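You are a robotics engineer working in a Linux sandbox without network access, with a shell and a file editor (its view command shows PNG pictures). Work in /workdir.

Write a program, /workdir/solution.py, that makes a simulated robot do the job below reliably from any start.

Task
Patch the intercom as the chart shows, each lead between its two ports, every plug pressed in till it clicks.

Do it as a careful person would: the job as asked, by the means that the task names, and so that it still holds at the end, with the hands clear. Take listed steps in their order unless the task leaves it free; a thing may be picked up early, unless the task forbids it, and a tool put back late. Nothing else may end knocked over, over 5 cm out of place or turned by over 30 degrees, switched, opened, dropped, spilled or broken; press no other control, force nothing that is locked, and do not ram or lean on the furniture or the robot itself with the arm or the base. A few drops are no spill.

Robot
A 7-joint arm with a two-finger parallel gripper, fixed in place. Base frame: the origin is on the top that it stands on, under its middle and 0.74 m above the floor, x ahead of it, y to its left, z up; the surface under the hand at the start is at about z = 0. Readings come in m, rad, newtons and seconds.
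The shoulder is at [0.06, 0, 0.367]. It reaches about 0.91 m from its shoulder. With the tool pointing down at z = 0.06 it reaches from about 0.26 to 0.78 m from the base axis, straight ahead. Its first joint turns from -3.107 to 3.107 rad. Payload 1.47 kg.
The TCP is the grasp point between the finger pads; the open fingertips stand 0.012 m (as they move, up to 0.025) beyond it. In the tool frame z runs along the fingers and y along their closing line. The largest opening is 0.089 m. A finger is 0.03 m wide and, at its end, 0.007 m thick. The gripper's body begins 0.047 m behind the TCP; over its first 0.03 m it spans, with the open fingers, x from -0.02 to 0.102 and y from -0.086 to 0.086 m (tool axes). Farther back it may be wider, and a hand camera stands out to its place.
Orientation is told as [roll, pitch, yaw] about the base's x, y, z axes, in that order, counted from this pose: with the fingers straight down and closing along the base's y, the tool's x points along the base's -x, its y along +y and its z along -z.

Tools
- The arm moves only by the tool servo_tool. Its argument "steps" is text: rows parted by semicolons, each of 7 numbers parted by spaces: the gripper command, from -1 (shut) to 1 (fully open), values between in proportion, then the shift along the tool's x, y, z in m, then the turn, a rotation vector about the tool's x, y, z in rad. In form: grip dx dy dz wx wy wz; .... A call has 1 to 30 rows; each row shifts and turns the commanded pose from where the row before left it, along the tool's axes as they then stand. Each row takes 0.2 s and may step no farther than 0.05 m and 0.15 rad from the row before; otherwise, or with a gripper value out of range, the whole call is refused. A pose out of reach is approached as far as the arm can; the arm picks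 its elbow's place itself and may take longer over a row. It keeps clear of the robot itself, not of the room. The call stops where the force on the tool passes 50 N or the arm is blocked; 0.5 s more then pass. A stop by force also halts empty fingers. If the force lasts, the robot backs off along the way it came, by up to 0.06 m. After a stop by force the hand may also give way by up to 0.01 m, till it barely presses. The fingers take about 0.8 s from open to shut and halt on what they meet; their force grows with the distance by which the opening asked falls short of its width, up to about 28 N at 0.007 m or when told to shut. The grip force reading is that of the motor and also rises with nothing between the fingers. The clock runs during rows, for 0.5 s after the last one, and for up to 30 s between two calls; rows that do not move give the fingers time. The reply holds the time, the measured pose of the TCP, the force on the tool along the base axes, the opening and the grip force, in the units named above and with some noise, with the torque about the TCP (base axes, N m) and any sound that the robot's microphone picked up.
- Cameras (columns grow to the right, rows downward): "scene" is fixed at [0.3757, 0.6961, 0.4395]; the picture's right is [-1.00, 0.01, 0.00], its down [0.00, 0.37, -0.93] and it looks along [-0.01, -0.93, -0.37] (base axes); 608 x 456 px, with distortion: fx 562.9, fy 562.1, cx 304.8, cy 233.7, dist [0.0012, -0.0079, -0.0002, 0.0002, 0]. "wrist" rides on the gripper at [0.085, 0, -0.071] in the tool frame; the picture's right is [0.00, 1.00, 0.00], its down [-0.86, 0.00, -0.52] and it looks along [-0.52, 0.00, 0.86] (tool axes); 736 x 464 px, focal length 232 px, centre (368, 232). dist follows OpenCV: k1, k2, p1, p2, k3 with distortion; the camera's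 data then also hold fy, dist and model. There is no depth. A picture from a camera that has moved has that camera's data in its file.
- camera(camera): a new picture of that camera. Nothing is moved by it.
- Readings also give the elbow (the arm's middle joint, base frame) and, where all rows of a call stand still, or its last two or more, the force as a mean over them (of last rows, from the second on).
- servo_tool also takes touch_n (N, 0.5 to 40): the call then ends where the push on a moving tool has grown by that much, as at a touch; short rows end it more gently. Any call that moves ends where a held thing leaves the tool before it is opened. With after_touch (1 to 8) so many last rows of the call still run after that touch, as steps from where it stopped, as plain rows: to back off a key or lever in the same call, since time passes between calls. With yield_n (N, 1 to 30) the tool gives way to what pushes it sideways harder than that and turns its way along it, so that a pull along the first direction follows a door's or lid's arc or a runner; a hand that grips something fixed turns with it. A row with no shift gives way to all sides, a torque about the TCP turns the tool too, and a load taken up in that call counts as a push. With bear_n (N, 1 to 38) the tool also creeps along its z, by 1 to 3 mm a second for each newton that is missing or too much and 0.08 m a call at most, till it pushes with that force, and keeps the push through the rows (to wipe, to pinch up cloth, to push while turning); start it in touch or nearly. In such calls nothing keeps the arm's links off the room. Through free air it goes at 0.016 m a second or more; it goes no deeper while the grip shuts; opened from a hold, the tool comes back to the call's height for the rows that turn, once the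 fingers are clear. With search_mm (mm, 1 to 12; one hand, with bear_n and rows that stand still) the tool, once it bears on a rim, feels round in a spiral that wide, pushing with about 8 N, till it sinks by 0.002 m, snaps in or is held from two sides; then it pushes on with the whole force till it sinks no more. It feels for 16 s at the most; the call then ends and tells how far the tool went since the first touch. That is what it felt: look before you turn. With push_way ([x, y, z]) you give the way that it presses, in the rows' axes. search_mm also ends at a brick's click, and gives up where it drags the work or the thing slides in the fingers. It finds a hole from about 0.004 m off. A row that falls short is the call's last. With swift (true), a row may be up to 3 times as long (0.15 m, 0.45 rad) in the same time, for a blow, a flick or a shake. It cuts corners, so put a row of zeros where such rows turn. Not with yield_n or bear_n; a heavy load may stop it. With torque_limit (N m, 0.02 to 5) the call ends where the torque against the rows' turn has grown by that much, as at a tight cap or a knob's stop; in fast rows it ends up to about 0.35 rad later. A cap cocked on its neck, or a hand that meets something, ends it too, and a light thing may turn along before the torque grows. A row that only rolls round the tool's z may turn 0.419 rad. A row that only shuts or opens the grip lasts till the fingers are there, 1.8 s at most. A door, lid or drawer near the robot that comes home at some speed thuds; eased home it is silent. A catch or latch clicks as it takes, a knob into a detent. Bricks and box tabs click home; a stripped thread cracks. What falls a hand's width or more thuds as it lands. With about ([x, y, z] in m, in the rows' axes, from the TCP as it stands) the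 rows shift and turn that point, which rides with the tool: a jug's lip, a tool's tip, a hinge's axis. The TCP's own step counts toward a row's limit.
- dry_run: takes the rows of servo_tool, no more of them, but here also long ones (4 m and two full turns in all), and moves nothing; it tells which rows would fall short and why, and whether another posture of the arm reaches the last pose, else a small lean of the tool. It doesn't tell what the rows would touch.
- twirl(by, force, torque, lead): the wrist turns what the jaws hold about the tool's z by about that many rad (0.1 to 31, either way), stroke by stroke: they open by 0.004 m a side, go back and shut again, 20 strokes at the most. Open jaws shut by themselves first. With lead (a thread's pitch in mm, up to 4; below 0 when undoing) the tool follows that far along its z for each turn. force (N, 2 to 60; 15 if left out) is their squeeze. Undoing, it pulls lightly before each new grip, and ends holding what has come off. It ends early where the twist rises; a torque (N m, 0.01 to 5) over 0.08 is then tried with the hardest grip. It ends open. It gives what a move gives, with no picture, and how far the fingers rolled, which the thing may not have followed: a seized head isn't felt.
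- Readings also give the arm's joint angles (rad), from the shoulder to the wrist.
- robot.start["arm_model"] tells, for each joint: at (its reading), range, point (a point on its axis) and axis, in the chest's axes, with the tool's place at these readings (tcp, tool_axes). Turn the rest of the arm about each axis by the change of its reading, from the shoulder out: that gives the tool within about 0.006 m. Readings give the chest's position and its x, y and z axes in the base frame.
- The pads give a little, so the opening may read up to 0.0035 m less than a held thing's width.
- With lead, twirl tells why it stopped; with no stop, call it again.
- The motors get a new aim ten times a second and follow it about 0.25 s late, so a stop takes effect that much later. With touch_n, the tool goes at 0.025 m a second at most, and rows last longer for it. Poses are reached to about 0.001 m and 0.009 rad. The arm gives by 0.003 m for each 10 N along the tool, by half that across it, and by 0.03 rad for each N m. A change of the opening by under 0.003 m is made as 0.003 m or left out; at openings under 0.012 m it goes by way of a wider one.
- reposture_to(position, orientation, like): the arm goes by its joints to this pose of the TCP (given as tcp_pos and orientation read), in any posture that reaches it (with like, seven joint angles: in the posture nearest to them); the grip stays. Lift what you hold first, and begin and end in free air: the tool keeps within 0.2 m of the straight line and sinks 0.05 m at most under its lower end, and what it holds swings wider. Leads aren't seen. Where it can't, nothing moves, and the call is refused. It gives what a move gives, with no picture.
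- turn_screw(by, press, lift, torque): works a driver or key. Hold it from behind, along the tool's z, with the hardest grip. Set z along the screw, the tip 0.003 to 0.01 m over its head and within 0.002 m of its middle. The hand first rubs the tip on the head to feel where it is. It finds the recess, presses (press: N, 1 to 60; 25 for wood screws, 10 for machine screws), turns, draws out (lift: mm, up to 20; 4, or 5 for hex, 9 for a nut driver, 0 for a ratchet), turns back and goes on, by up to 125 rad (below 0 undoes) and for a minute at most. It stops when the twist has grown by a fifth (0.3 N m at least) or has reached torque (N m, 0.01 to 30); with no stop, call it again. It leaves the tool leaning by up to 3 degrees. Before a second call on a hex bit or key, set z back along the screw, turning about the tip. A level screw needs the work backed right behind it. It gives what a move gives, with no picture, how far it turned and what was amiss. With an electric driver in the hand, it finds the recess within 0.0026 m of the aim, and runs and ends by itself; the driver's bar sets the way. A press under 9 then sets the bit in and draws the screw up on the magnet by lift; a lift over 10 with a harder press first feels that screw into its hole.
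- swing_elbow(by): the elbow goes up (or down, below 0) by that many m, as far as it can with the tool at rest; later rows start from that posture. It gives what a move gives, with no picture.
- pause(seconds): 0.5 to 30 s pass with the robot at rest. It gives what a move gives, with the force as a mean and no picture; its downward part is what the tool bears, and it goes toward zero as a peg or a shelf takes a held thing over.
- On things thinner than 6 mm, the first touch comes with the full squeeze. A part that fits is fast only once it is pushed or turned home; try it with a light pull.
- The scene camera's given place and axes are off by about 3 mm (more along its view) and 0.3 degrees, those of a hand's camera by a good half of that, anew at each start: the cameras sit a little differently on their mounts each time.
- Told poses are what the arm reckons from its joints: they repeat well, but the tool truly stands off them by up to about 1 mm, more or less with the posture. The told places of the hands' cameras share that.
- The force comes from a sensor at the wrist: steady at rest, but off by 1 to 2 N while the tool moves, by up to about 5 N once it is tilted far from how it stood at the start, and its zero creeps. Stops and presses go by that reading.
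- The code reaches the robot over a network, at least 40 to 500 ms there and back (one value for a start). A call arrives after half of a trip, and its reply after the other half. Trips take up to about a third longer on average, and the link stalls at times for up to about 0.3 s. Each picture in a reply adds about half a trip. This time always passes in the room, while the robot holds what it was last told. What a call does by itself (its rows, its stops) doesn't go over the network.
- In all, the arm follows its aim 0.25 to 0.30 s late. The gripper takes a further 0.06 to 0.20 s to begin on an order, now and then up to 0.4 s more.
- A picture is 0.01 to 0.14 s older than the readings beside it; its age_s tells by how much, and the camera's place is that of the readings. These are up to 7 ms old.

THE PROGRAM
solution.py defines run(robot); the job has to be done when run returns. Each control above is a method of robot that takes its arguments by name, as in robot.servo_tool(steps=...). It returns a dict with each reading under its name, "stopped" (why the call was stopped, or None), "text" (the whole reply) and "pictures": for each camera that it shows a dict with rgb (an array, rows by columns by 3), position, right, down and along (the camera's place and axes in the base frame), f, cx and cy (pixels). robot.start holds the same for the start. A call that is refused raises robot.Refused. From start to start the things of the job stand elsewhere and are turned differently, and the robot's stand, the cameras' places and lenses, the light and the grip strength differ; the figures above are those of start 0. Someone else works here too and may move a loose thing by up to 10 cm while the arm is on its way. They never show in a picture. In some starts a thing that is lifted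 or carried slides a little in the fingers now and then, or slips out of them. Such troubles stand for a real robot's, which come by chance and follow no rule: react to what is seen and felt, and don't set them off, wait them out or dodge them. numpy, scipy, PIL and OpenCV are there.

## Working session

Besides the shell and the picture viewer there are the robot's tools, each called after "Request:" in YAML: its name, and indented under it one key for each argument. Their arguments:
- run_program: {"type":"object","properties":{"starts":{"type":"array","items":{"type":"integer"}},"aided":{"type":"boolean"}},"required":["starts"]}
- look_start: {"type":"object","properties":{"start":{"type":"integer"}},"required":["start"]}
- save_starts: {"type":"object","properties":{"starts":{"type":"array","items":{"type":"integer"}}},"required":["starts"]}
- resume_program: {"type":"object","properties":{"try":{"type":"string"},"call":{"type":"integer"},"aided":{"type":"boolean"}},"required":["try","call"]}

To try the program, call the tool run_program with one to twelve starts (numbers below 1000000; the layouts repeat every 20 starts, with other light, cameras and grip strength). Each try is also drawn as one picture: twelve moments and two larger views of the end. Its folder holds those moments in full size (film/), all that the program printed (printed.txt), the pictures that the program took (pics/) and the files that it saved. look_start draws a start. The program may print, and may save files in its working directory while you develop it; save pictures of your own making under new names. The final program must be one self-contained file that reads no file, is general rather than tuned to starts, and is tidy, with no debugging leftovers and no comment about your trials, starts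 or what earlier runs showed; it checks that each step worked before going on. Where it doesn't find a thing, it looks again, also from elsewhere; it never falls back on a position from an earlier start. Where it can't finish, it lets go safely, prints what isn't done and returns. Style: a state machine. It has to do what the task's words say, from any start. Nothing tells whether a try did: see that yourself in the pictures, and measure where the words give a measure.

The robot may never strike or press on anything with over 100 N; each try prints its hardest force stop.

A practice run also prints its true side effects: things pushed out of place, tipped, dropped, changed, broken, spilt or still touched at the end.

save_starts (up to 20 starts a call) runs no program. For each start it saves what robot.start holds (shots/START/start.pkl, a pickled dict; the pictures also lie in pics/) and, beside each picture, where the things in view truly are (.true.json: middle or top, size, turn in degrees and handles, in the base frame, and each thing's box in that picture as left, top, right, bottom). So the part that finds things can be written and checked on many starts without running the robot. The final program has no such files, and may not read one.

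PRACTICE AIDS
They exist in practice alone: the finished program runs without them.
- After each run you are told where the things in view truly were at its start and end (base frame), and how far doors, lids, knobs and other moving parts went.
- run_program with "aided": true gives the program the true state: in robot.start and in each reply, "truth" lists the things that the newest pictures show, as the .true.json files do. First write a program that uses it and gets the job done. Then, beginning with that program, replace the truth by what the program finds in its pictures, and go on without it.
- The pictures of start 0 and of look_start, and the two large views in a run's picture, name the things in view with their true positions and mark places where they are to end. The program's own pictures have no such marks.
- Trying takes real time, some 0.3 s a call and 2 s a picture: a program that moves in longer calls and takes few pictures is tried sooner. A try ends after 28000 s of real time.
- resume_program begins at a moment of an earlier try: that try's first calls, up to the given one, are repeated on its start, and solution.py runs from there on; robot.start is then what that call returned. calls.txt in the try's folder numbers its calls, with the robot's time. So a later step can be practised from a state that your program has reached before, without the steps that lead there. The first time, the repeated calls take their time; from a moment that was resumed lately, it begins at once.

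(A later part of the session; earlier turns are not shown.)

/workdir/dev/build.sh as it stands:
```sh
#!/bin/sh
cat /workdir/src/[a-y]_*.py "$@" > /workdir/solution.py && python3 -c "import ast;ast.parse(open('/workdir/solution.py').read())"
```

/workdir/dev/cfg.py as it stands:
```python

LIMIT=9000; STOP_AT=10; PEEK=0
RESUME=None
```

```bash
cd /workdir && cat src/h_moves.py; sed -n 1,260p src/i_job.py
```

```text
# ---------------------------------------------------------------------------------- moving and looking

SNAG_FORCE = 5
TUG_FORCE = 3
TAUT_HEIGHT = 0.235


class Pilot:
    """Takes the hand about the site and takes pictures there."""

    def __init__(self, robot):
        self.arm = Arm(robot)
        self.site = Site(self.arm.chain)
        self.mount, self.white = np.zeros(6), None
        self.views = collections.deque(maxlen=8)
        self.shrugs = 0

    def picture(self):
        view = self.arm.picture()
        view.remount(self.mount)
        if self.white is not None:
            view.sort_colours(self.white)
            if self.arm.grip > -1:
                self.views.append(view)
        return view

    def straighten(self, cloud):
        """Brings the elbow back on top, where it has wandered and the hand has room to sway."""
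        arm, site = self.arm, self.site
        good, angles = site.reachable(*stacked([arm.aim]), 0.01)
        if good[0] and 0.35 < np.abs(angles[0] - arm.angles).max() < 4 and site.swing_is_clear([arm.angles, angles[0]], cloud, None):
            arm.reposture(arm.aim, angles[0])

    def has_room(self, pose, opening, height):
        """Whether the empty hand fits at a pose and from there straight up to a height."""
        poses = stacked(at_height(pose, level) for level in np.linspace(pose[0][2], max(height, pose[0][2]), 4))
        return self.site.clearance(*poses, hand_cloud(opening)).min() > 0 and self.site.reachable(*poses, -0.05)[0].all()

    def spread(self, height):
        """Opens the jaws as wide as there is room for on the way up to a height; cables then slide off the pads' ledges."""
        arm = self.arm
        arm.jaws(next((opening for opening in (FULL_OPENING, 0.07, 0.05) if self.has_room(arm.aim, opening, height)), LOOKING_OPENING))

    def slacken(self, origin, by):
        """Lowers the hand again on its way up from a pose."""
        arm = self.arm
        low = at_height(arm.aim, max(arm.position[2] - by, origin[0][2]))
        arm.shift(-0.002 * UP)
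        arm.follow([low], step=0.005, touch_n=2 * TUG_FORCE)

    def shrug(self, origin, side, height):
        """Dips the side of the hand on which a cable hangs, and draws back from under it."""
        arm = self.arm
        self.shrugs += 1
        self.slacken(origin, 0.03)
        for scale in (1, 0.6, 0.3):
            pose = at_height(origin, arm.aim[0][2])[0] - 0.06 * scale * side, turn(0.45 * scale * np.cross(UP, side)) @ origin[1]
            if self.has_room(pose, LOOKING_OPENING, height):
                arm.set_jaws(LOOKING_OPENING)
                arm.follow([pose], step=0.005, touch_n=TUG_FORCE)
                break
        if arm.position[2] > origin[0][2] + 0.04:
            self.spread(height)

    def climb(self, height):
        """Takes the empty hand up to a height, feeling for a cable that has caught on it and shrugging that off; true if it got there."""
        arm, shrugs, caught_at = self.arm, 0, -1
        arm.shift(0.003 * UP)
        origin, idle_torque = arm.aim, arm.torque
        for _ in range(14):
            tug = TUG_FORCE + min(0.5 * shrugs, 1.5)
            if height - arm.aim[0][2] < 0.003 or arm.follow([at_height(arm.aim, height)], step=0.005, touch_n=tug):
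                return True
            if not arm.felt_something():
                break
            again, caught_at = abs(arm.position[2] - caught_at) < 0.012, arm.position[2]
            if again:
                self.shrug(origin, heading(bearing(np.cross(arm.torque - idle_torque, UP)) + 2.4 * max(shrugs - 1, 0)), height)
                shrugs += 1
            else:
                self.slacken(origin, 0.012)
        return False

    def travel(self, goal):
        """Takes the empty hand up out of the cables and by the joints to a pose; true if it got there."""
        arm = self.arm
        levels = self.site.levels(arm.aim, hand_cloud(LOOKING_OPENING), LOOPS)
        if len(levels) and levels[0] > arm.aim[0][2]:
            self.climb(levels[0] + 0.01)
        if abs(arm.opening - LOOKING_OPENING) > 0.005 and self.site.boxes:
            arm.jaws(LOOKING_OPENING)
        plan = self.site.swing(arm.angles, goal, LOOPS) or self.site.swing(arm.angles, goal, CABLES)
        if plan is None or not arm.swing(*plan):
            return False
        return np.linalg.norm(arm.aim[0] - goal[0]) < 0.004 or arm.follow([goal], step=0.02)

    def carry(self, way, goal, cloud):
        """Takes what is held slowly along a way and down to a pose; true if it got there."""
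        arm = self.arm
        for first in range(0, len(way), 14):
            if not arm.follow(way[first:first + 14], touch_n=SNAG_FORCE):
                return False
            self.straighten(cloud)
        return arm.follow([goal], touch_n=SNAG_FORCE)

    def retreat(self, way):
        """Goes back to the beginning of a way from where the hand has stopped on it."""
        arm = self.arm
        here = np.argmin([np.linalg.norm(position - arm.position) + 0.1 * np.linalg.norm(turn_between(axes, arm.axes)) for position, axes in way])
        arm.follow(way[:max(here, 1)][::-1], touch_n=2 * SNAG_FORCE)

    def look(self, target, distance, half_size, **wishes):
        """A picture of a target from the best place that the hand gets to, or None."""
        for goal in itertools.islice(self.site.viewpoints(target, distance, half_size, self.arm.aim, **wishes), 12):
            if self.travel(goal):
                return self.picture()
        return None

    def look_round(self, target, count, earlier=(), half_size=0.035, distance=0.22):
        """Pictures of a target from different sides."""
        views = []
        for _ in range(count):
            view = self.look(target, distance, half_size, earlier=[view.position for view in [*earlier, *views]])
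            views += [view] * (view is not None)
        return views

    def overview(self, bearings):
        """Pictures of the table from high up all round the robot."""
        arm = self.arm
        for angle in np.radians(sorted(bearings, reverse=bool(arm.position[1] > 0))):
            if self.travel((arm.chain.foot + 0.40 * heading(angle) + 0.36 * UP, pointing_down(angle, -0.35))):
                yield self.picture()


# ------------------------------------------------------------------------------------------- the job

HOVER = 0.03
SUNK = 0.0055
UNPLUGGING_FORCE = 16
OVER_LOOPS = LOOPS[2] + 0.03


class State(enum.Enum):
    FIND_BOXES = enum.auto()
    MEASURE_BOXES = enum.auto()
    READ_CHART = enum.auto()
    CHOOSE = enum.auto()
    FIND_PLUG = enum.auto()
    FIND_CABLE = enum.auto()
    UNPLUG = enum.auto()
    GRASP = enum.auto()
    MOVE_LEAD = enum.auto()
    STAND_UP = enum.auto()
    BRING = enum.auto()
    FEEL_LID = enum.auto()
    SWEEP = enum.auto()
    PRESS = enum.auto()
    SHOVE = enum.auto()
    RELEASE = enum.auto()
    PUT_DOWN = enum.auto()
    INSPECT = enum.auto()
    FIRM = enum.auto()
    DONE = enum.auto()


class Job(Pilot):
    """The state machine: each state is the method of its name, and returns the next state."""

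    PATIENCE = 20
    TIME_LIMIT = 11000

    def __init__(self, robot):
        super().__init__(robot)
        self.visits = collections.Counter()
        self.survey = []
        self.wiring = {}
        self.one_way = set()
        self.last_seen = {}
        self.attempts = collections.Counter()
        self.tried = collections.defaultdict(list)
        self.laid = collections.defaultdict(list)
        self.snags = collections.Counter()
        self.unplugged = collections.Counter()
        self.pops_looked_into = 0
        self.firmed, self.bad_sides = set(), collections.defaultdict(list)
        self.colour = self.port = self.taken = self.grip = self.load = None
        self.plugs, self.plug_views, self.grasps = [], [], []
        self.seating_axes = self.sweep_way = self.lid_view = None
        self.touched = []
        self.rounds = collections.Counter()
        self.mishaps = collections.Counter()

    def work(self):
        state = State.FIND_BOXES
        while state is not State.DONE:
            self.visits[state] += 1
            self.rounds[state] += 1
            state = getattr(self, state.name.lower())()

    def open_ports(self):
        return {key: colour for key, colour in self.wiring.items() if key not in self.site.seated}

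    def ports_to_try(self):
        """The open ports whose leads have not been given up."""
        in_time = self.arm.reply["time"] < self.TIME_LIMIT and self.visits[State.INSPECT] < 20
        return {key: colour for key, colour in self.open_ports().items() if in_time and self.attempts[colour] < self.PATIENCE}

    def port_point(self, key=None):
        box, index = key or self.port
        return self.site.boxes[box].ports[index]

    def other_end(self):
        """The port in which the present lead's other plug is home, if it is."""
        return next((key for key, colour in self.site.seated.items() if colour == self.colour), None)

    def anchor(self):
        return None if self.other_end() is None else self.port_point(self.other_end())

    def holding(self):
        return self.arm.opening > 0.0115

    # ---- getting to know the site

    def find_boxes(self):
        rings = ((-66, -22, 22, 66), (-88, -44, 0, 44, 88), (-55, -11, 33, 77))
        if self.visits[State.FIND_BOXES] > len(rings):
            return State.DONE
        self.survey += self.overview(rings[self.visits[State.FIND_BOXES] - 1])
        boxes = find_boxes(self.survey) if self.survey else None
        if boxes is None:
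            return State.FIND_BOXES
        lid = boxes[0].point(grid([0.012, 0.02], np.linspace(-0.12, 0.12, 20), [0.015]))
        self.white = np.median(np.vstack([view.sample(view.rgb, lid[None])[0][view.pick(view.clear, lid) > 0] for view in self.survey]), 0)
        for view in self.survey:
            view.sort_colours(self.white)
        chart = find_chart(self.survey, boxes[1])
        if chart is None:
            return State.FIND_BOXES
        self.site.boxes, self.site.chart = boxes, chart
        self.arm.jaws(LOOKING_OPENING)
        return State.MEASURE_BOXES

    def measure_boxes(self):
        site, side = self.site, np.sign(self.arm.position[1]) or 1
        middle, facing = site.between_boxes() + 0.04 * UP, site.boxes[0].pose[2]
        views = [self.look(middle, 0.23, 0.09, yaw=facing + side * angle, toward=UP) for angle in (1.57, 0, -1.57, -2.9)]
        views = [view for view in views if view is not None]
        result = survey_boxes(views, site.boxes) if len(views) > 1 else None
        self.survey += views
        if result is None:
            return State.FIND_BOXES
        site.boxes, self.mount = result
        for view in self.survey:
            view.remount(self.mount)
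        return State.READ_CHART

    def read_chart(self):
        site, visit = self.site, self.visits[State.READ_CHART]
        if visit > 1:
            left = (0.03, 0.15, -0.09, 0.03)[visit % 4]
            target = placed(site.chart[None], [on_chart(left, 0.11)])[0, 0]
            view = self.look(target, 0.3, 0.1, yaw=site.chart[2] + (2.6, -2.6, 1.57, -1.57)[visit % 4],
                             toward=unit(UP - 0.7 * heading(site.chart[2])))
            self.survey += [view] * (view is not None)
        chart = find_chart(self.survey, site.boxes[1])
        wiring = None if chart is None else read_chart(self.survey, chart, site.boxes)
        if wiring is None:
            return State.READ_CHART if visit < 9 else State.DONE
        site.chart = chart
        self.wiring = {(box, port): colour for colour, ports in wiring.items() for box, port in enumerate(ports)}
        self.one_way = {key for key in self.wiring if not seatings(site, key, Grip((0.006, GRIP_DEPTH), 0, False, 1))}
        for colour in wiring:
            self.last_seen[colour] = plug_spots(self.survey, colour, site)[:1]
        self.views.extend(self.survey[:4])
        self.survey = []
        return State.CHOOSE

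    # ---- getting hold of a plug

    def choose(self):
        """Takes the port to fill next.

        A begun lead is finished first. Those on the robot's side of the boxes, where its hand has least room, come
        before the others, and on each side the nearest. A lead begins at an awkward port if it has one, else at the nearer one."""
        site, left = self.site, self.ports_to_try()
        if not left or self.arm.pops > self.pops_looked_into:
            return State.INSPECT
        middle, row = site.between_boxes(), site.boxes[0].axes[:, 1]
        aside = {colour: next(((spot - middle) @ row for spot in self.last_seen[colour]), 0.6) for colour in left.values()}

        def lead_cost(colour):
            far_side = aside[colour] * ((site.chain.foot - middle) @ row) < 0
            return abs(aside[colour]) + far_side + 4 * (self.attempts[colour] // 10) - 3 * (colour in site.seated.values())

        def port_cost(key):
            way = (self.last_seen[self.colour] or [middle])[0] - self.port_point(key)
            return abs(way @ row) + 0.3 * np.linalg.norm(way) - (key in self.one_way)

        self.colour = min(aside, key=lead_cost)
        self.port = min((key for key in left if left[key] == self.colour), key=port_cost)
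        self.attempts[self.colour] += 1
        for record in (self.rounds, self.mishaps, self.touched):
            record.clear()
        stuck = self.attempts[self.colour] % 7 == 0 and self.other_end() is not None and self.unplugged[self.colour] < 2
        return State.UNPLUG if stuck else State.FIND_PLUG

    def likely_spots(self):
        """Places where the lead's loose plugs may be, from ever wider looks."""
        site, colour, anchor = self.site, self.colour, self.anchor()
        middle, row = site.between_boxes(), site.boxes[0].axes[:, 1]
        for spot in self.last_seen[colour]:
            view = self.look(spot, 0.3, 0.08)
            yield from sorted(plug_spots([view], colour, site)[:3] if view else [], key=lambda seen: np.linalg.norm(seen - spot))
        for target in (middle + 0.2 * row, middle, middle - 0.2 * row) if anchor is not None else ():
            view = self.look(target, 0.33, 0.12)
            yield from plug_spots([view], colour, site)[:2] if view else []
        for view in self.overview((-80, -40, 0, 40, 80)):
            yield from plug_spots([view], colour, site)[:2]

    def locate_plugs(self):
        """The lead's loose plugs at the first likely spot that has any, and the views taken there."""
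        site, colour, anchor = self.site, self.colour, self.anchor()
        visited = []
        for spot in self.likely_spots():
            if all(np.linalg.norm(spot - earlier) > 0.04 for earlier in visited) and (anchor is None or np.linalg.norm(spot - anchor) < 0.45):
                visited.append(spot)
                views = [self.views[-1]]
                for count in (2, 1, 1):
                    views += self.look_round(spot, count, views)
                    for first in range(max(len(views) - 1, 1)):
                        plugs = find_plugs(views[first:], colour, site, spot)
                        if plugs:
                            self.last_seen[colour] = [plugs[0].middle]
                            return plugs, views[first:]
                    if not any(np.linalg.norm(other - spot) < 0.08 for other in plug_spots(views[-3:], colour, site)):
                        break
        self.last_seen[colour] = visited[:1]
        return [], []

    def find_plug(self):
        """Finds a loose plug of the lead, and decides whether it can be taken as it lies."""
        site, colour = self.site, self.colour
        plugs, self.plug_views = self.locate_plugs()
        if not plugs:
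            return State.CHOOSE
        found = clutter(self.plug_views, site, plugs, plugs[0].middle, 0.1, 0.1)
        self.plugs = [plug for plug in plugs if np.linalg.norm(plug.tip - self.port_point() + 0.007 * UP) < 0.009] or plugs
        self.grasps = [option for plug in self.plugs
                       for option in self.rated(plug, plug_grasps(site, self.port, plug, *split(found, colour, plug)))]
        return State.GRASP if any(cost < DETOUR_COST + 0.5 for cost, _ in self.grasps) else State.FIND_CABLE

    def find_cable(self):
        """Traces the cable of a plug that is hard to get at, for places to draw it out by."""
        site, colour = self.site, self.colour
        middle = (self.plugs[0].middle - 0.07 * self.plugs[0].nose) * [1, 1, 0] + 0.045 * UP
        views = self.plug_views[-3:] + self.look_round(middle, 4, half_size=0.1, distance=0.25)
        found = clutter(views, site, self.plugs, middle, 0.15, 0.19)
        for plug in self.plugs:
            self.grasps += self.rated(plug, cable_grasps(site, colour, plug, *split(found, colour, plug)))
        return State.GRASP if self.grasps else State.CHOOSE

    def unplug(self):
        """Pulls out the first plug of a lead whose second one cannot be got at, to draw the lead clear and begin anew."""
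        site, key, nothing = self.site, self.other_end(), np.zeros((0, 3))
        self.unplugged[self.colour] += 1
        self.last_seen[self.colour], plug = [self.port_point(key)], seated_plug(site, key)
        del site.seated[key]
        self.grasps = list(self.rated(plug, plug_grasps(site, key, plug, nothing, nothing)))
        return State.GRASP if self.grasps else State.FIND_PLUG

    def rated(self, plug, options):
        """Grasps for a plug, the dearer for each one at the same spot that has come to nothing."""
        for cost, grasp in options:
            grasp.plug = plug
            yield cost + 1.3 * sum(np.linalg.norm(grasp.spot - earlier) < 0.012 for earlier in self.tried[self.colour]), grasp

    def still_there(self, plug):
        view = self.picture()
        across = np.linalg.svd(unit(plug.middle - view.position)[None])[2][1:]
        shift = shift_seen([view], self.colour, plug, self.site, across)
        return shift is not None and np.linalg.norm(shift) < 0.004

    def grasp(self):
        """Shuts the fingers by the first of the planned grasps that the hand gets to, and tells by their opening what they hold."""
        arm, options = self.arm, sorted(self.grasps, key=lambda option: option[0])[:12]
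        grasp = next((grasp for cost, grasp in options if cost < options[0][0] + 1 and self.travel(grasp.hover)), None)
        self.tried[self.colour].append((grasp or options[0][1]).spot)
        if grasp is None or grasp.grip is not None and not self.still_there(grasp.plug):
            return State.CHOOSE
        arm.set_jaws(grasp.opening)
        arm.follow([grasp.near, (grasp.pose[0] - grasp.deeper * UP, grasp.pose[1])], step=0.004, touch_n=5)
        short, self.taken = (grasp.pose[0] - arm.position) @ arm.axes, grasp
        if np.linalg.norm(short) < 0.007:
            calm = arm.jaws(0)
```

```bash
cd /workdir && sed -n 260,560p src/i_job.py
```

```text
            calm = arm.jaws(0)
            if grasp.grip is not None and calm and self.holding() and arm.opening < 0.0225:
                self.grip = grasp.grip.moved(short)
                self.load = self.grip.plug()
                lifted = self.lift(UNPLUGGING_FORCE if grasp.plug.nose[2] < -0.9 else SNAG_FORCE)
                if not lifted or self.rounds[State.UNPLUG] or self.grip.pivot[1] > SHALLOWEST_GRIP:
                    return State.MOVE_LEAD
                return State.STAND_UP
            if grasp.grip is None and 0.001 < arm.opening < 0.0225:
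                side = np.copysign(1, grasp.toward @ arm.axes[:, 0])
                self.load = Grip((0, GRIP_DEPTH - 0.003), side * np.pi / 2, True, side).plug()
                self.lift(SNAG_FORCE)
                return State.MOVE_LEAD
            arm.jaws(grasp.opening)
        arm.follow([(arm.aim[0] - 0.004 * arm.axes[:, 2], arm.aim[1])])
        arm.follow([grasp.near, grasp.hover], touch_n=SNAG_FORCE)
        arm.jaws(LOOKING_OPENING)
        return State.CHOOSE

    def lift(self, tug):
        """Raises what has just been grasped a little, with a force of up to `tug`; true if it came."""
        self.arm.shift(0.003 * UP)
        return self.arm.shift(0.015 * UP, step=0.005, touch_n=tug)

    def move_lead(self):
        """Takes a plug that cannot be stood up as it is held, or its cable, to open table."""
        self.lay(self.load, self.taken.trailing, whole_lead=self.rounds[State.UNPLUG] > 0)
        return State.FIND_PLUG if self.rounds[State.MOVE_LEAD] + self.rounds[State.UNPLUG] < 2 else State.CHOOSE

    # ---- with something in the fingers

    def way_to(self, goals, cloud, trailing=0.0):
        """The number of the first goal to which what is held can be carried, and the way; higher after a snag."""
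        arm, anchor = self.arm, self.anchor()
        tether = None if anchor is None else (anchor + 0.04 * UP, CABLE_LENGTH + 0.01 - 1.1 * trailing)
        extra_height = 0.7 * trailing + 0.04 * (self.snags[self.colour] % 3)
        for above in (CABLES,) if anchor is None else (CABLES, None):
            for index, goal in enumerate(goals):
                way = self.site.carriage(arm.aim, goal, cloud, arm.angles[6], tether, extra_height, above)
                if way is not None:
                    return index, way
        return None, None

    def carry_to(self, goals):
        """Takes the held plug to one of the goals, going back and trying anew where its lead catches; that goal's number or None."""
        cloud = cloud_with(self.grip.plug())
        for _ in range(2):
            index, way = self.way_to(goals, cloud)
            if way is None or self.carry(way, goals[index], cloud):
                return index
            if not self.holding():
                break
            self.snags[self.colour] += 1
            self.retreat(way)
        return None

    def lay(self, held, trailing=0.0, whole_lead=False):
        """Lays down what the fingers hold, given as a plug in the tool frame, and lets go of it.

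        A pinched cable's plug is `trailing` far off. A whole lead is lifted clear and taken well away from the boxes."""
        arm, site, anchor, cloud = self.arm, self.site, self.anchor(), cloud_with(held)
        now, slack = held.carried(arm.position, arm.axes), CABLE_LENGTH - 0.035 - trailing
        if anchor is not None:
            cable = anchor, slack, slack + 0.01
        else:
            cable = (site.between_boxes(), 0.36, 1) if whole_lead else (now.middle - 0.12 * now.nose, 0.16, 1)
        places = resting_places(site, self.views, now, trailing, self.port_point(), *cable, self.laid[self.colour])
        goals = laying_poses(site, held, trailing, places)
        index, way = self.way_to(goals, cloud, 0.25 if whole_lead else trailing)
        if way is not None and not self.carry(way, goals[index], cloud):
            self.snags[self.colour] += 1
        if arm.opening > 0.001:
            drops = np.arange(0.002, 0.4, 0.002)
            free = site.clearance(*stacked((arm.aim[0] - drop * UP, arm.aim[1]) for drop in drops), cloud) > -0.001
            arm.shift(-0.002 * np.argmin(free) * UP, step=0.004, touch_n=3)
        now = held.carried(arm.position, arm.axes)
        self.last_seen[self.colour] = [now.middle + 0.8 * trailing * now.nose]
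        self.laid[self.colour] += self.last_seen[self.colour]
        self.let_go()

    def let_go(self):
        """Opens the fingers and rises till no cable can still hang on the hand unfelt."""
        arm, anchor = self.arm, self.anchor()
        arm.jaws(max(arm.opening + 0.008, 0.022))
        if self.climb(TAUT_HEIGHT) and self.colour in self.open_ports().values():
            spare = 0 if anchor is None else (CABLE_LENGTH + 0.03) ** 2 - np.sum((arm.position - anchor)[:2] ** 2)
            heights = np.arange(0.075 + np.sqrt(max(spare, 0)), TAUT_HEIGHT, -0.03)
            height = next((height for height in heights if self.has_room(arm.aim, LOOKING_OPENING, height)), TAUT_HEIGHT)
            self.spread(height)
            self.climb(height)

    def stand_up(self):
        """Turns the plug upright in the fingers by pushing its nose against a wall of a box."""
        arm, site, grip = self.arm, self.site, self.grip
        by_faces = arm.opening < 0.017
        grip.wide = arm.opening > 0.015 if by_faces else grip.wide
        slants = [slant for slant, _ in seatings(site, self.port, grip)]
        if not slants or not self.holding():
            return State.PUT_DOWN
        if min(abs(grip.slant - slant) for slant in slants) < 0.08 and abs(grip.slant) < abs(slants[0]) + 0.15:
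            return State.BRING if by_faces else State.PUT_DOWN
        if self.rounds[State.STAND_UP] > 4:
            return State.PUT_DOWN
        goal = min(slants, key=lambda slant: abs(slant) + 0.1 * abs(slant - grip.slant))
        places = list(itertools.islice(pivots(site, self.views, grip, goal, arm.aim, self.port, self.anchor(), self.touched), 5))
        index = self.carry_to([(position + 0.03 * UP, axes) for position, axes in (place.pose(grip, -0.01) for place in places)])
        if index is None or not self.holding():
            return State.PUT_DOWN
        place, idle = places[index], arm.rest()
        self.touched.append(place.spot)
        if self.touch_wall(place, idle):
            self.turn_on_wall(place, goal, idle)
        away, axes = arm.position - 0.008 * place.inward, arm.aim[1]
        arm.follow([(away, axes), (away, axes), (away + 0.02 * UP, axes)], step=0.01)
        return State.STAND_UP

    def touch_wall(self, place, idle):
        """Brings the nose lightly to the wall and corrects the grip by where that is felt; true if it is about as expected."""
        arm, grip = self.arm, self.grip
        if not arm.follow([place.pose(grip, -0.009)], step=0.005, touch_n=4):
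            return False
        arm.follow([place.pose(grip, 0.012)], step=0.002, touch_n=2.5)
        for _ in range(4):
            if (idle - arm.rest()) @ place.inward > 1.5:
                early = -place.beyond(grip, arm.position, arm.axes)
                if abs(early) > 0.004 * self.rounds[State.STAND_UP]:
                    break
                sideways = abs((arm.axes @ grip.plug().nose) @ place.inward)
                self.grip = grip.moved(np.interp(sideways, (0.6, 0.9), (0.6, 1)) * early * place.inward @ arm.axes)
                self.grip = self.grip.at(place.slant_felt(self.grip, arm.position, arm.axes))
                return True
            arm.shift(0.0015 * place.inward)
        return False

    def turn_on_wall(self, place, goal, idle):
        """Loads the nose against the wall, then leads the hand round it; the arm's give is carried along."""
        arm, first = self.arm, place.side * (self.grip.slant - goal)
        load = np.interp(abs((arm.axes @ self.grip.plug().nose) @ place.inward), (0.7, 0.9), (8, 15))
        for _ in range(20):
            left, push = place.side * (self.grip.slant - goal), (idle - arm.force) @ place.inward
            if left < 0.025 or push > 30:
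                break
            give = (arm.aim[0] - arm.position) @ place.inward
            if push < load and left > first - 0.06:
                pose = place.pose(self.grip, give + min(0.004, 0.025 * left))
            else:
                pose = place.pose(self.grip.at(goal + place.side * max(left - 0.25, 0.25 * left - 0.01)), give)
            if not arm.follow([pose], step=0.003, touch_n=15) or (idle - arm.force) @ place.inward < 1.5:
                break
            self.grip = self.grip.at(place.slant_felt(self.grip, arm.position, arm.axes))
            if left - 0.01 < place.side * (self.grip.slant - goal) < 0.06:
                break

    def tip_at(self, point, axes=None):
        """The tool's pose at which the held plug's tip is at a point."""
        axes = self.seating_axes if axes is None else axes
        return point - axes @ self.grip.plug().tip, axes

    def bring(self):
        """Carries the upright plug to just over its port."""
        arm, grip = self.arm, self.grip
        options = []
        for slant, yaw in seatings(self.site, self.port, grip, grip.slant + np.array([0, 0.04, -0.04, 0.08, -0.08])):
            pose = self.tip_at(self.port_point() + HOVER * UP, pointing_down(yaw, slant))
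            options.append((8 * abs(slant - grip.slant) + 0.1 * abs(arm.chain.roll(*pose) - arm.angles[6]), pose))
        goals = [pose for _, pose in sorted(options, key=lambda option: option[0])[:4]]
        index = self.carry_to(goals) if self.rounds[State.BRING] <= 3 else None
        if index is None:
            return State.PUT_DOWN
        self.seating_axes = goals[index][1]
        return State.FEEL_LID

    def room_along(self, way, reach):
        """Whether the hand has room with the plug's tip on the lid, that far along a way from the port."""
        return self.site.clearance(*stacked([self.tip_at(self.port_point() + reach * way)]), hand_cloud(0.016))[0] > -0.002

    def feel_lid(self):
        """Sets the plug on the lid beside the port, where no cable shows, and so learns how it sits in the fingers."""
        arm, site, port = self.arm, self.site, self.port_point()
        hover = self.tip_at(port + HOVER * UP)
        arm.follow([at_height(arm.aim, hover[0][2]), hover], step=0.01)
        if not self.holding() or self.rounds[State.FEEL_LID] > 12 or self.rounds[State.PRESS] > 4 or self.mishaps["missed"] > 2:
            return State.PUT_DOWN
        view = self.lid_view = self.picture()
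        held = self.grip.plug().carried(arm.position, arm.axes).block
        view.blank(view.coloured, Block(held.middle, held.axes, held.half + 0.004))
        if self.mishaps["crowded"]:
            view.coloured -= np.minimum(view.coloured, view.colour[self.colour])
        ways = np.array([heading(site.boxes[self.port[0]].pose[2] + angle) for angle in np.arange(8) * np.pi / 4])
        costs = [0.3 * sum(np.linalg.norm(port - 0.016 * way - spot) < 0.014 for spot in self.touched[-3:])
                 + 9 * (not self.room_along(way, -0.016)) + 0.2 * (not self.room_along(way, 0.02)) for way in ways]
        self.sweep_way = ways[np.argmin(busy([view], site, port - 0.016 * ways, 0.018) + costs)]
        start = port - 0.016 * self.sweep_way
        self.touched.append(start)
        if arm.follow([self.tip_at(start + HOVER * UP), self.tip_at(start + 0.012 * UP)], step=0.005, touch_n=4):
            if arm.follow([self.tip_at(start - 0.014 * UP)], step=0.002, touch_n=3):
                return State.PUT_DOWN
        slide = (arm.position + arm.axes @ self.grip.plug().tip - port)[2]
        self.grip = self.grip.slid(slide)
        if slide > 0.003:
            return State.FEEL_LID
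        if self.grip.pivot[1] < DEEPEST_GRIP:
            return State.PUT_DOWN
        if self.mishaps["missed"]:
            seen = fit_held(view, self.colour, [self.grip.at(self.grip.slant + change) for change in np.arange(-0.6, 0.61, 0.02)])
            if seen is not None and abs(seen.slant - self.grip.slant) > 0.14:
                self.grip = seen
                return State.STAND_UP
        return State.SWEEP

    def sweep(self):
        """Slides the plug over the lid to its port; where a cable lies near, it first pushes that well away."""
        arm, port, way = self.arm, self.port_point(), self.sweep_way
        crowded = busy([self.lid_view], self.site, port[None], 0.014)[0] > 0
        reach = next((reach for reach in (0.028, 0.02, 0.012) if self.room_along(way, reach)), 0)
        arm.follow([self.tip_at(port - 0.016 * way + 0.0002 * UP)] * 2)
        if crowded or self.mishaps["jammed"]:
            arm.follow([self.tip_at(port + reach * way + 0.0002 * UP)], step=0.004, touch_n=4)
            self.mishaps["crowded"] += crowded
            if crowded and self.mishaps["crowded"] < 3:
                return State.FEEL_LID
        return State.PRESS if arm.follow([self.tip_at(port + 0.0002 * UP)], step=0.004, touch_n=4) else State.FEEL_LID

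    def press(self):
        """Sinks the nose into the port and pushes till it clicks, giving way to side forces and to the moment of a tilt."""
        arm, mouth, throat = self.arm, self.tip_at(self.port_point()), self.port_point() - 0.003 * UP
        idle, idle_torque, clicks = arm.rest(), arm.torque, arm.clicks
        arm.follow([at_height(mouth, mouth[0][2] - 0.016)], step=0.002, touch_n=7)
        if mouth[0][2] - arm.position[2] < SUNK:
            arm.bear_down(12, search_mm=4)
        if arm.clicks == clicks and (mouth[0][2] - arm.position[2] < SUNK or not self.holding()):
            self.mishaps["missed"] += 1
            return State.FEEL_LID
        for step in range(24):
            (position, axes), force = arm.aim, arm.force - idle
            if arm.clicks > clicks or mouth[0][2] - arm.position[2] > 0.0155 or force[2] > 34:
                break
            moment = (arm.torque - idle_torque - np.cross(throat - arm.position, force)) @ axes
            swing = turn(axes @ np.clip(moment * [0.05, 0.5, 0.05], -0.04, 0.04))
            swung = throat + swing @ (position - throat), swing @ axes
            if self.site.clearance(*stacked([swung]), hand_cloud(0.016))[0] > -0.005 and np.linalg.norm(turn_between(mouth[1], swung[1])) < 0.33:
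                position, axes = swung
            down = 0.0018 if np.linalg.norm(force[:2]) < 4.5 and (force[2] < 23 or step > 12) else 0.0003
            arm.follow([(position + np.clip(0.0006 * force, -0.002, 0.002) * [1, 1, 0] - down * UP, axes)] * 4)
        if arm.clicks > clicks:
            return State.RELEASE
        self.mishaps["jammed"] += 1
        return State.SHOVE if self.mishaps["jammed"] % 2 == 0 else State.FEEL_LID

    def shove(self):
        """Lets go of a plug that stands in its port but slips in the fingers, and pushes it home by its shoulders."""
        arm, port, axes = self.arm, self.port_point(), self.seating_axes
        clicks, tips = arm.clicks, axes @ [self.grip.pivot[0], 0, FINGER_REACH]
        arm.follow([(arm.position, arm.aim[1])] * 2)
        arm.jaws(0.024)
        arm.follow([(port + 0.04 * UP - tips, axes)], step=0.005)
        arm.jaws(0.009)
        arm.follow([(port + 0.012 * UP - tips, axes)], step=0.001, touch_n=34)
        if arm.clicks > clicks:
            return State.RELEASE
        arm.follow([(port + 0.04 * UP - tips, axes)], step=0.005)
        arm.jaws(0.026)
        self.grip = self.grip.moved((GRIP_DEPTH - self.grip.pivot[1]) * UP)
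        arm.follow([self.tip_at(port - 0.008 * UP)], step=0.004, touch_n=5)
        arm.jaws(0)
        return State.FEEL_LID

    def release(self):
        """Lets go of the plug that has clicked, and reckons where the lead's other end has been dragged."""
        arm, colour, port = self.arm, self.colour, self.port_point()
        self.site.seated[self.port] = colour
        self.firmed.clear()
        self.bad_sides.clear()
        for record in (self.attempts, self.tried, self.laid, self.snags):
            record.pop(colour, None)
        self.last_seen[colour] = [(port + (spot - port) * min(1, 0.26 / np.linalg.norm(spot - port))) * [1, 1, 0]
                                  for spot in self.last_seen[colour]]
        arm.follow([(arm.position, arm.aim[1])] * 2)
        self.let_go()
        return State.CHOOSE

    def put_down(self):
        if self.holding():
            self.lay(self.grip.plug())
        else:
            self.last_seen[self.colour] = [self.arm.position * [1, 1, 0]]
            self.let_go()
        return State.CHOOSE

    # ---- checking the work

    def inspect(self):
        """Looks whether all the plugs that have clicked are still in their ports."""
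        arm, site = self.arm, self.site
        if arm.pops > self.pops_looked_into:
            self.firmed.clear()
        self.pops_looked_into = arm.pops
        views = self.plug_views = self.look_round(site.between_boxes() + 0.06 * UP, 4, half_size=0.07)
        self.climb(0.28)
        for key, colour in list(site.seated.items()):
            rise = shift_seen(views, colour, seated_plug(site, key), site, UP[None]) if views else [0]
```

View /workdir/runs/040_start302/film/09_1206s.png

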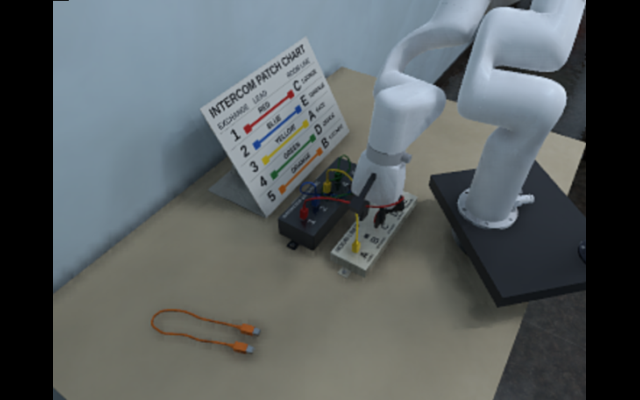

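```bash
cd /workdir && ls runs/040_start302/pics | tail -30; ls runs/040_start302/pics | wc -l; awk '{print $1,$2,$4}' runs/040_start302/calls.txt | sed -n 500,720p | awk '{printf "%s:%s:%s ", $1,$2,substr($3,1,3)} END {print ""}'; cat dev/dbg.py; cat dev/mk.sh
```

```text
488_wrist.json
488_wrist.png
517_wrist.json
517_wrist.png
519_wrist.json
519_wrist.png
521_wrist.json
521_wrist.png
524_wrist.json
524_wrist.png
556_wrist.json
556_wrist.png
560_wrist.json
560_wrist.png
584_wrist.json
584_wrist.png
586_wrist.json
586_wrist.png
588_wrist.json
588_wrist.png
590_wrist.json
590_wrist.png
593_wrist.json
593_wrist.png
596_wrist.json
596_wrist.png
630_wrist.json
630_wrist.png
636_wrist.json
636_wrist.png
124
500:993.0:rep 501:994.9:ser 502:996.0:ser 503:996.2:cam 504:998.9:ser 505:1000.7:ser 506:1002.4:ser 507:1002.6:cam 508:1005.1:ser 509:1007.4:ser 510:1008.5:ser 511:1010.0:ser 512:1011.3:ser 513:1013.4:ser 514:1014.9:ser 515:1016.4:ser 516:1018.0:ser 517:1019.5:ser 518:1021.0:ser 519:1022.5:ser 520:1023.6:ser 521:1024.7:ser 522:1025.7:ser 523:1031.8:ser 524:1033.5:ser 525:1034.4:ser 526:1041.1:ser 527:1042.6:ser 528:1044.2:ser 529:1045.7:rep 530:1045.8:cam 531:1047.5:rep 532:1047.7:cam 533:1050.0:rep 534:1050.2:cam 535:1053.2:rep 536:1053.3:cam 537:1056.2:rep 538:1057.5:ser 539:1057.7:cam 540:1065.1:rep 541:1067.5:ser 542:1067.7:cam 543:1072.0:ser 544:1073.3:ser 545:1074.2:ser 546:1075.6:ser 547:1086.1:ser 548:1088.2:ser 549:1089.2:ser 550:1090.5:ser 551:1092.6:ser 552:1094.7:ser 553:1096.0:ser 554:1096.9:ser 555:1098.2:ser 556:1099.4:ser 557:1100.5:ser 558:1101.6:ser 559:1103.1:ser 560:1104.5:ser 561:1105.7:ser 562:1106.8:ser 563:1107.9:ser 564:1108.9:ser 565:1109.8:ser 566:1110.7:ser 567:1111.6:ser 568:1112.5:ser 569:1114.3:ser 570:1125.6:ser 571:1127.1:rep 572:1128.5:ser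 573:1131.6:ser 574:1132.7:ser 575:1132.9:cam 576:1135.4:ser 577:1137.5:ser 578:1138.6:ser 579:1139.6:ser 580:1141.5:ser 581:1141.7:cam 582:1144.2:ser 583:1146.5:ser 584:1147.6:ser 585:1149.1:ser 586:1150.4:ser 587:1152.1:ser 588:1161.9:ser 589:1163.0:ser 590:1164.4:ser 591:1165.3:ser 592:1167.0:ser 593:1167.9:ser 594:1169.0:ser 595:1170.7:ser 596:1171.6:ser 597:1172.9:ser 598:1174.5:ser 599:1175.9:ser 600:1176.8:ser 601:1178.0:ser 602:1179.2:ser 603:1180.5:ser 604:1181.4:ser 605:1182.3:ser 606:1183.5:ser 607:1184.6:ser 608:1185.5:ser 609:1186.4:ser 610:1187.8:ser 611:1189.2:ser 612:1190.1:ser 613:1191.0:ser 614:1192.5:ser 615:1193.7:ser 616:1194.6:ser 617:1195.5:ser 618:1198.9:ser 619:1202.3:ser 620:1203.3:ser 621:1204.2:ser 622:1206.3:ser 623:1207.2:ser 624:1209.4:ser 625:1210.3:ser 626:1212.5:ser 627:1213.4:ser 628:1215.9:ser 629:1216.8:ser 630:1219.3:ser 631:1220.2:ser 632:1222.4:ser 633:1223.3:ser 634:1225.8:ser 635:1226.7:ser 636:1229.1:ser 637:1230.0:ser 638:1232.5:ser 639:1233.4:ser 640:1235.7:ser 641:1236.6:ser 642:1239.0:ser 643:1239.9:ser 644:1242.5:ser 645:1243.4:ser 646:1245.4:ser 647:1246.3:ser 648:1248.4:ser 649:1249.3:ser 650:1251.7:ser 651:1252.6:ser 652:1255.3:ser 653:1256.2:ser 654:1259.2:ser 655:1260.1:ser 656:1262.0:ser 657:1262.9:ser 658:1265.1:ser 659:1266.0:ser 660:1268.5:ser 661:1269.4:ser 662:1271.9:ser 663:1272.8:ser 664:1275.6:ser 665:1276.5:ser 666:1278.3:ser 667:1279.2:ser 668:1281.2:ser 669:1282.1:ser 670:1284.4:ser 671:1285.3:ser 672:1287.6:ser 673:1288.5:ser 674:1291.1:ser 675:1292.0:ser 676:1293.8:ser 677:1294.8:ser 678:1296.8:ser 679:1297.7:ser 680:1300.0:ser 681:1300.9:ser 682:1303.3:ser 683:1304.2:ser 684:1306.8:ser 685:1307.8:ser 686:1309.7:ser 687:1310.6:ser 688:1312.7:ser 689:1313.6:ser 690:1315.8:ser 691:1316.7:ser 692:1319.0:ser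 693:1319.9:ser 694:1322.4:ser 695:1323.3:ser 696:1325.0:ser 697:1326.0:ser 698:1327.8:ser 699:1328.8:ser 700:1330.9:ser 701:1331.8:ser 702:1334.1:ser 703:1335.0:ser 704:1337.7:ser 705:1338.6:ser 706:1340.3:ser 707:1341.2:ser 708:1343.1:ser 709:1344.0:ser 710:1346.1:ser 711:1347.0:ser 712:1349.2:ser 713:1350.1:ser 714:1352.6:ser 715:1353.5:ser 716:1355.3:ser 717:1356.2:ser 718:1358.0:ser 719:1358.9:ser 720:1361.2:ser 


# ---- dev hooks
import pickle,time,traceback
np.set_printoptions(precision=3,suppress=True,linewidth=200)
LOG=open('log.txt','w',buffering=1)
G={'n':0,'truth':[],'calls':0,'state':''}
def log(*a): print(*a,file=LOG)
def tplugs(col):
    out=[]
    for t in G['truth'] or []:
        if t['name']==col+' plug':
            y=np.radians(t['yaw']-90); ti=np.radians(t['tilt'])
            for s in (1,-1):
                n=s*np.sin(ti)*heading(y)-np.cos(ti)*UP
                out.append((np.array(t['centre'])+0.0105*n,n))
    return out
class Spy:
    def __init__(s,r): G['aided']='truth' in r.start and PEEK; s.r=r; s.start=r.start; s.Refused=r.Refused
    def __getattr__(s,name):
        def f(**k):
            G['calls']+=1
            try: r=getattr(s.r,name)(**k)
            except s.r.Refused as e: G['calls']-=1; log('      REFUSED',name,str(e)[:200]); raise
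            if name=='camera': G['pic']=r; G['truth']=r.get('truth')
            elif name!='dry_run':
                o={a:b for a,b in k.items() if a in('touch_n','bear_n','search_mm')}
                log(f"      #{G['calls']} {name[:6]} t{r['time']:.0f} n{k.get('steps','').count(';')+1}",o or '',np.array(r['tcp_pos']),'F',np.round(r['wrist_force'],1),'w',r['gripper_width'],'J',round(r['joint angles'][2],1),round(r['joint angles'][4],1),round(r['joint angles'][6],1),(r['stopped'] or '')[:110],r.get('heard') or '')
                if r.get('heard'): G.setdefault('heard',[]).append(str(r['heard'])[:5])
            return r
        return f
_pic=Pilot.picture
def pic(self):
    v=_pic(self); r=G['pic']; d=dict(r['pictures']['wrist']); d['read']={k:x for k,x in self.arm.reply.items() if k not in('pictures','truth')}
    d.update(truth=r.get('truth'),mount=self.mount,white=self.white,boxes=[b.pose for b in self.site.boxes],chart=self.site.chart,seated=dict(self.site.seated),colour=self.colour)
    name=f"{G['n']:03d}_{G['state']}_{self.colour}"; pickle.dump(d,open(name+'.pkl','wb')); G['n']+=1; log('      pic',name); return v
Pilot.picture=pic
_fp=find_plugs
def find_plugs(views,colour,site,near):
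    P=_fp(views,colour,site,near); T=tplugs(colour)
    if not P: log('   no plug near',near,'truth',[(o.round(3),n.round(2)) for o,n in T[::2]])
    for p in P:
        e=''
        if T: o,n=min(T,key=lambda t:np.linalg.norm(t[0]-p.origin)+.02*np.linalg.norm(t[1]-p.nose)); e=f"err {((p.origin-o)*1000).round(1)} {np.degrees(np.arccos(np.clip(n@p.nose,-1,1))):.0f}deg"
        log('   plug',p.middle,'nose',p.nose.round(2),'x.up',round(p.axes[2,0],2),e)
    return P
_fp_held=fit_held
def fit_held(view,colour,grips):
    g=_fp_held(view,colour,grips); T=tplugs(colour); e=''; grip=grips[len(grips)//2]
    if T:
        pl=grip.plug().carried(view.tcp,view.tool)
        o,n=min(T,key=lambda t:np.linalg.norm(t[0]-pl.origin)+.05*np.linalg.norm(t[1]-pl.nose)); o=(o-view.tcp)@view.tool; n=n@view.tool
        e=f"true pv {((o-.019*n+.003*grip.side*np.array([n[2],0,-n[0]]))*1000).round(1)} sl {np.arctan2(n[0],n[2]):.2f} tiperr {((grip.plug().tip-o-.014*n)*1000).round(1)}"
    log('   held',(grip.pivot*1000).round(1),round(grip.slant,2),'seen',None if g is None else f'{(g.pivot*1000).round(1)} {g.slant:.2f}',e); return g
_ss=shift_seen
def shift_seen(*a):
    r=_ss(*a); log('   shift',None if r is None else (r*1000).round(1)); return r
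_pg=plug_grasps
def plug_grasps(*a):
    r=_pg(*a); b=sorted(r,key=lambda o:o[0])[:2]; log('   grasps',len(r),[(round(float(c),2),round(float(g.grip.slant),2),(g.grip.pivot*1000).round(0).tolist(),float(g.opening),g.grip.wide) for c,g in b]); return r
_sg=cable_grasps
def cable_grasps(*a):
    r=_sg(*a); b=sorted(r,key=lambda o:o[0])[:2]; log('   cable',len(r),[(round(float(c),2),round(g.trailing,3)) for c,g in b]); return r
_rt=Site.carriage
def rt(self,start,goal,*a,**k):
    r=_rt(self,start,goal,*a,**k)
    if r is None: log('      no route',start[0],goal[0],round(float(yaw_of(goal[1])),2))
    return r
Site.carriage=rt
_sw=Site.swing
def sw(self,start,goal,above):
    r=_sw(self,start,goal,above)
    if r is None: log('      no route (swing)',start,goal[0],round(float(yaw_of(goal[1])),2))
    return r
Site.swing=sw
_tw=Job.turn_on_wall
def tw(self,place,goal,idle):
    log('   wall',place.spot,'grip',(self.grip.pivot*1000).round(1),round(self.grip.slant,2),'goal',goal); _tw(self,place,goal,idle); log('   turned',round(self.grip.slant,2))
    if G.get('aided'): v=self.picture(); fit_held(v,self.colour,[self.grip])
Job.turn_on_wall=tw
_sh=Pilot.shrug
def sh(self,origin,side,height):
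    log('   SHRUG side(tool)',(side@self.arm.axes).round(1),'T',(self.arm.torque@self.arm.axes).round(2)); G.setdefault('heard',[]).append('shrug')
    if G['heard'][-2:]!=['shrug']*2: self.picture()
    _sh(self,origin,side,height)
Pilot.shrug=sh
SHORT=dict(FIND_BOXES='B',MEASURE_BOXES='M',READ_CHART='C',CHOOSE='',FIND_PLUG='f',FIND_CABLE='c',GRASP='g',MOVE_LEAD='m',STAND_UP='s',BRING='b',PRESS='p',SWEEP='w',SHOVE='V',RELEASE='R',PUT_DOWN='d',INSPECT='I',FEEL_LID='l',DEEPEN='D',UNPLUG='U')
def work(self):
    state=State.FIND_BOXES; trace=''; t0=time.time()
    if RESUME is not None:
        d=pickle.loads(bytes.fromhex(RESUME)); state=State[d.pop('state')]; s=d.pop('site'); self.arm.grip=d.pop('jaw')
        self.site.boxes=[Box(p,n) for p,n in zip(s[0],('room','exchange'))]; self.site.chart,self.site.seated=s[1:]
        g=d.pop('grip'); self.grip=g and Grip(*g); self.__dict__.update(d)
    try:
      while state is not State.DONE:
        self.visits[state]+=1; self.rounds[state]+=1; G['state']=state.name.lower()
        log(f"== {state.name} {self.colour} {self.port} call {G['calls']} t {self.arm.reply['time']:.0f} real {time.time()-t0:.0f}")
        d={k:getattr(self,k) for k in('mount','white','wiring','one_way','unplugged','last_seen','attempts','colour','port','seating_axes')}
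        d.update(state=state.name,jaw=self.arm.grip,site=([b.pose for b in self.site.boxes],self.site.chart,dict(self.site.seated)),grip=self.grip and (self.grip.pivot,self.grip.slant,self.grip.wide,self.grip.side))
        pickle.dump(d,open(f"state_{G['calls']:04d}.st",'wb'))
        if state in(State.FIND_PLUG,State.UNPLUG): trace+=' '+self.colour[0].upper()+str(self.port[0])+':'
        trace+=SHORT.get(state.name,'?')
        if time.time()-t0>LIMIT or len(self.site.seated)>=STOP_AT and state is State.CHOOSE and STOP_AT<10: break
        state=getattr(self,state.name.lower())()
    except Exception: print(traceback.format_exc()[-900:])
    print(trace.replace('fgssblwpR','+'),'| seated',len(self.site.seated),f"t {self.arm.reply['time']:.0f} real {time.time()-t0:.0f}",collections.Counter(G.get('heard',[])))
Job.work=work
_run=run
def run(robot): Job(Spy(robot)).work()
SHORT['FIRM']='F'
_bo=Job.bear_on
def bo(self,pose,regardless):
    c=self.arm.clicks; r=_bo(self,pose,regardless); a=self.arm
    key=sorted(self.site.seated.keys()-self.firmed)[0]; e=''; dz=(a.position[2]-pose[0][2])*1000; F=a.force.round(0)
    if G.get('aided'):
        self.picture(); port=self.port_point(key)
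        e=[(round((t['centre'][2]-port[2]-.012)*1000),t['tilt']) for t in G['truth'] if t['name'].endswith(' plug') and np.linalg.norm((t['centre']-port)[:2])<.008]
    log('   FIRM',key,r,'dz %.1f'%dz,F,'yaw %.2f lean %.2f'%(wrap(yaw_of(pose[1])-self.site.boxes[0].pose[2]),np.arccos(-pose[1][2,2])),'click' if a.clicks>c else '',e)
    if not r: G.setdefault('heard',[]).append('badfirm')
    return r
Job.bear_on=bo
#!/bin/sh
# mk.sh LIMIT STOP_AT [state file]
cd /workdir; { echo; echo "LIMIT=${1:-3000}; STOP_AT=${2:-10}; PEEK=${PEEK:-0}"; if [ -n "$3" ]; then python3 -c "print('RESUME=%r'%open('$3','rb').read().hex())"; else echo "RESUME=None"; fi; } > dev/cfg.py
sh dev/build.sh dev/cfg.py dev/dbg.py
```

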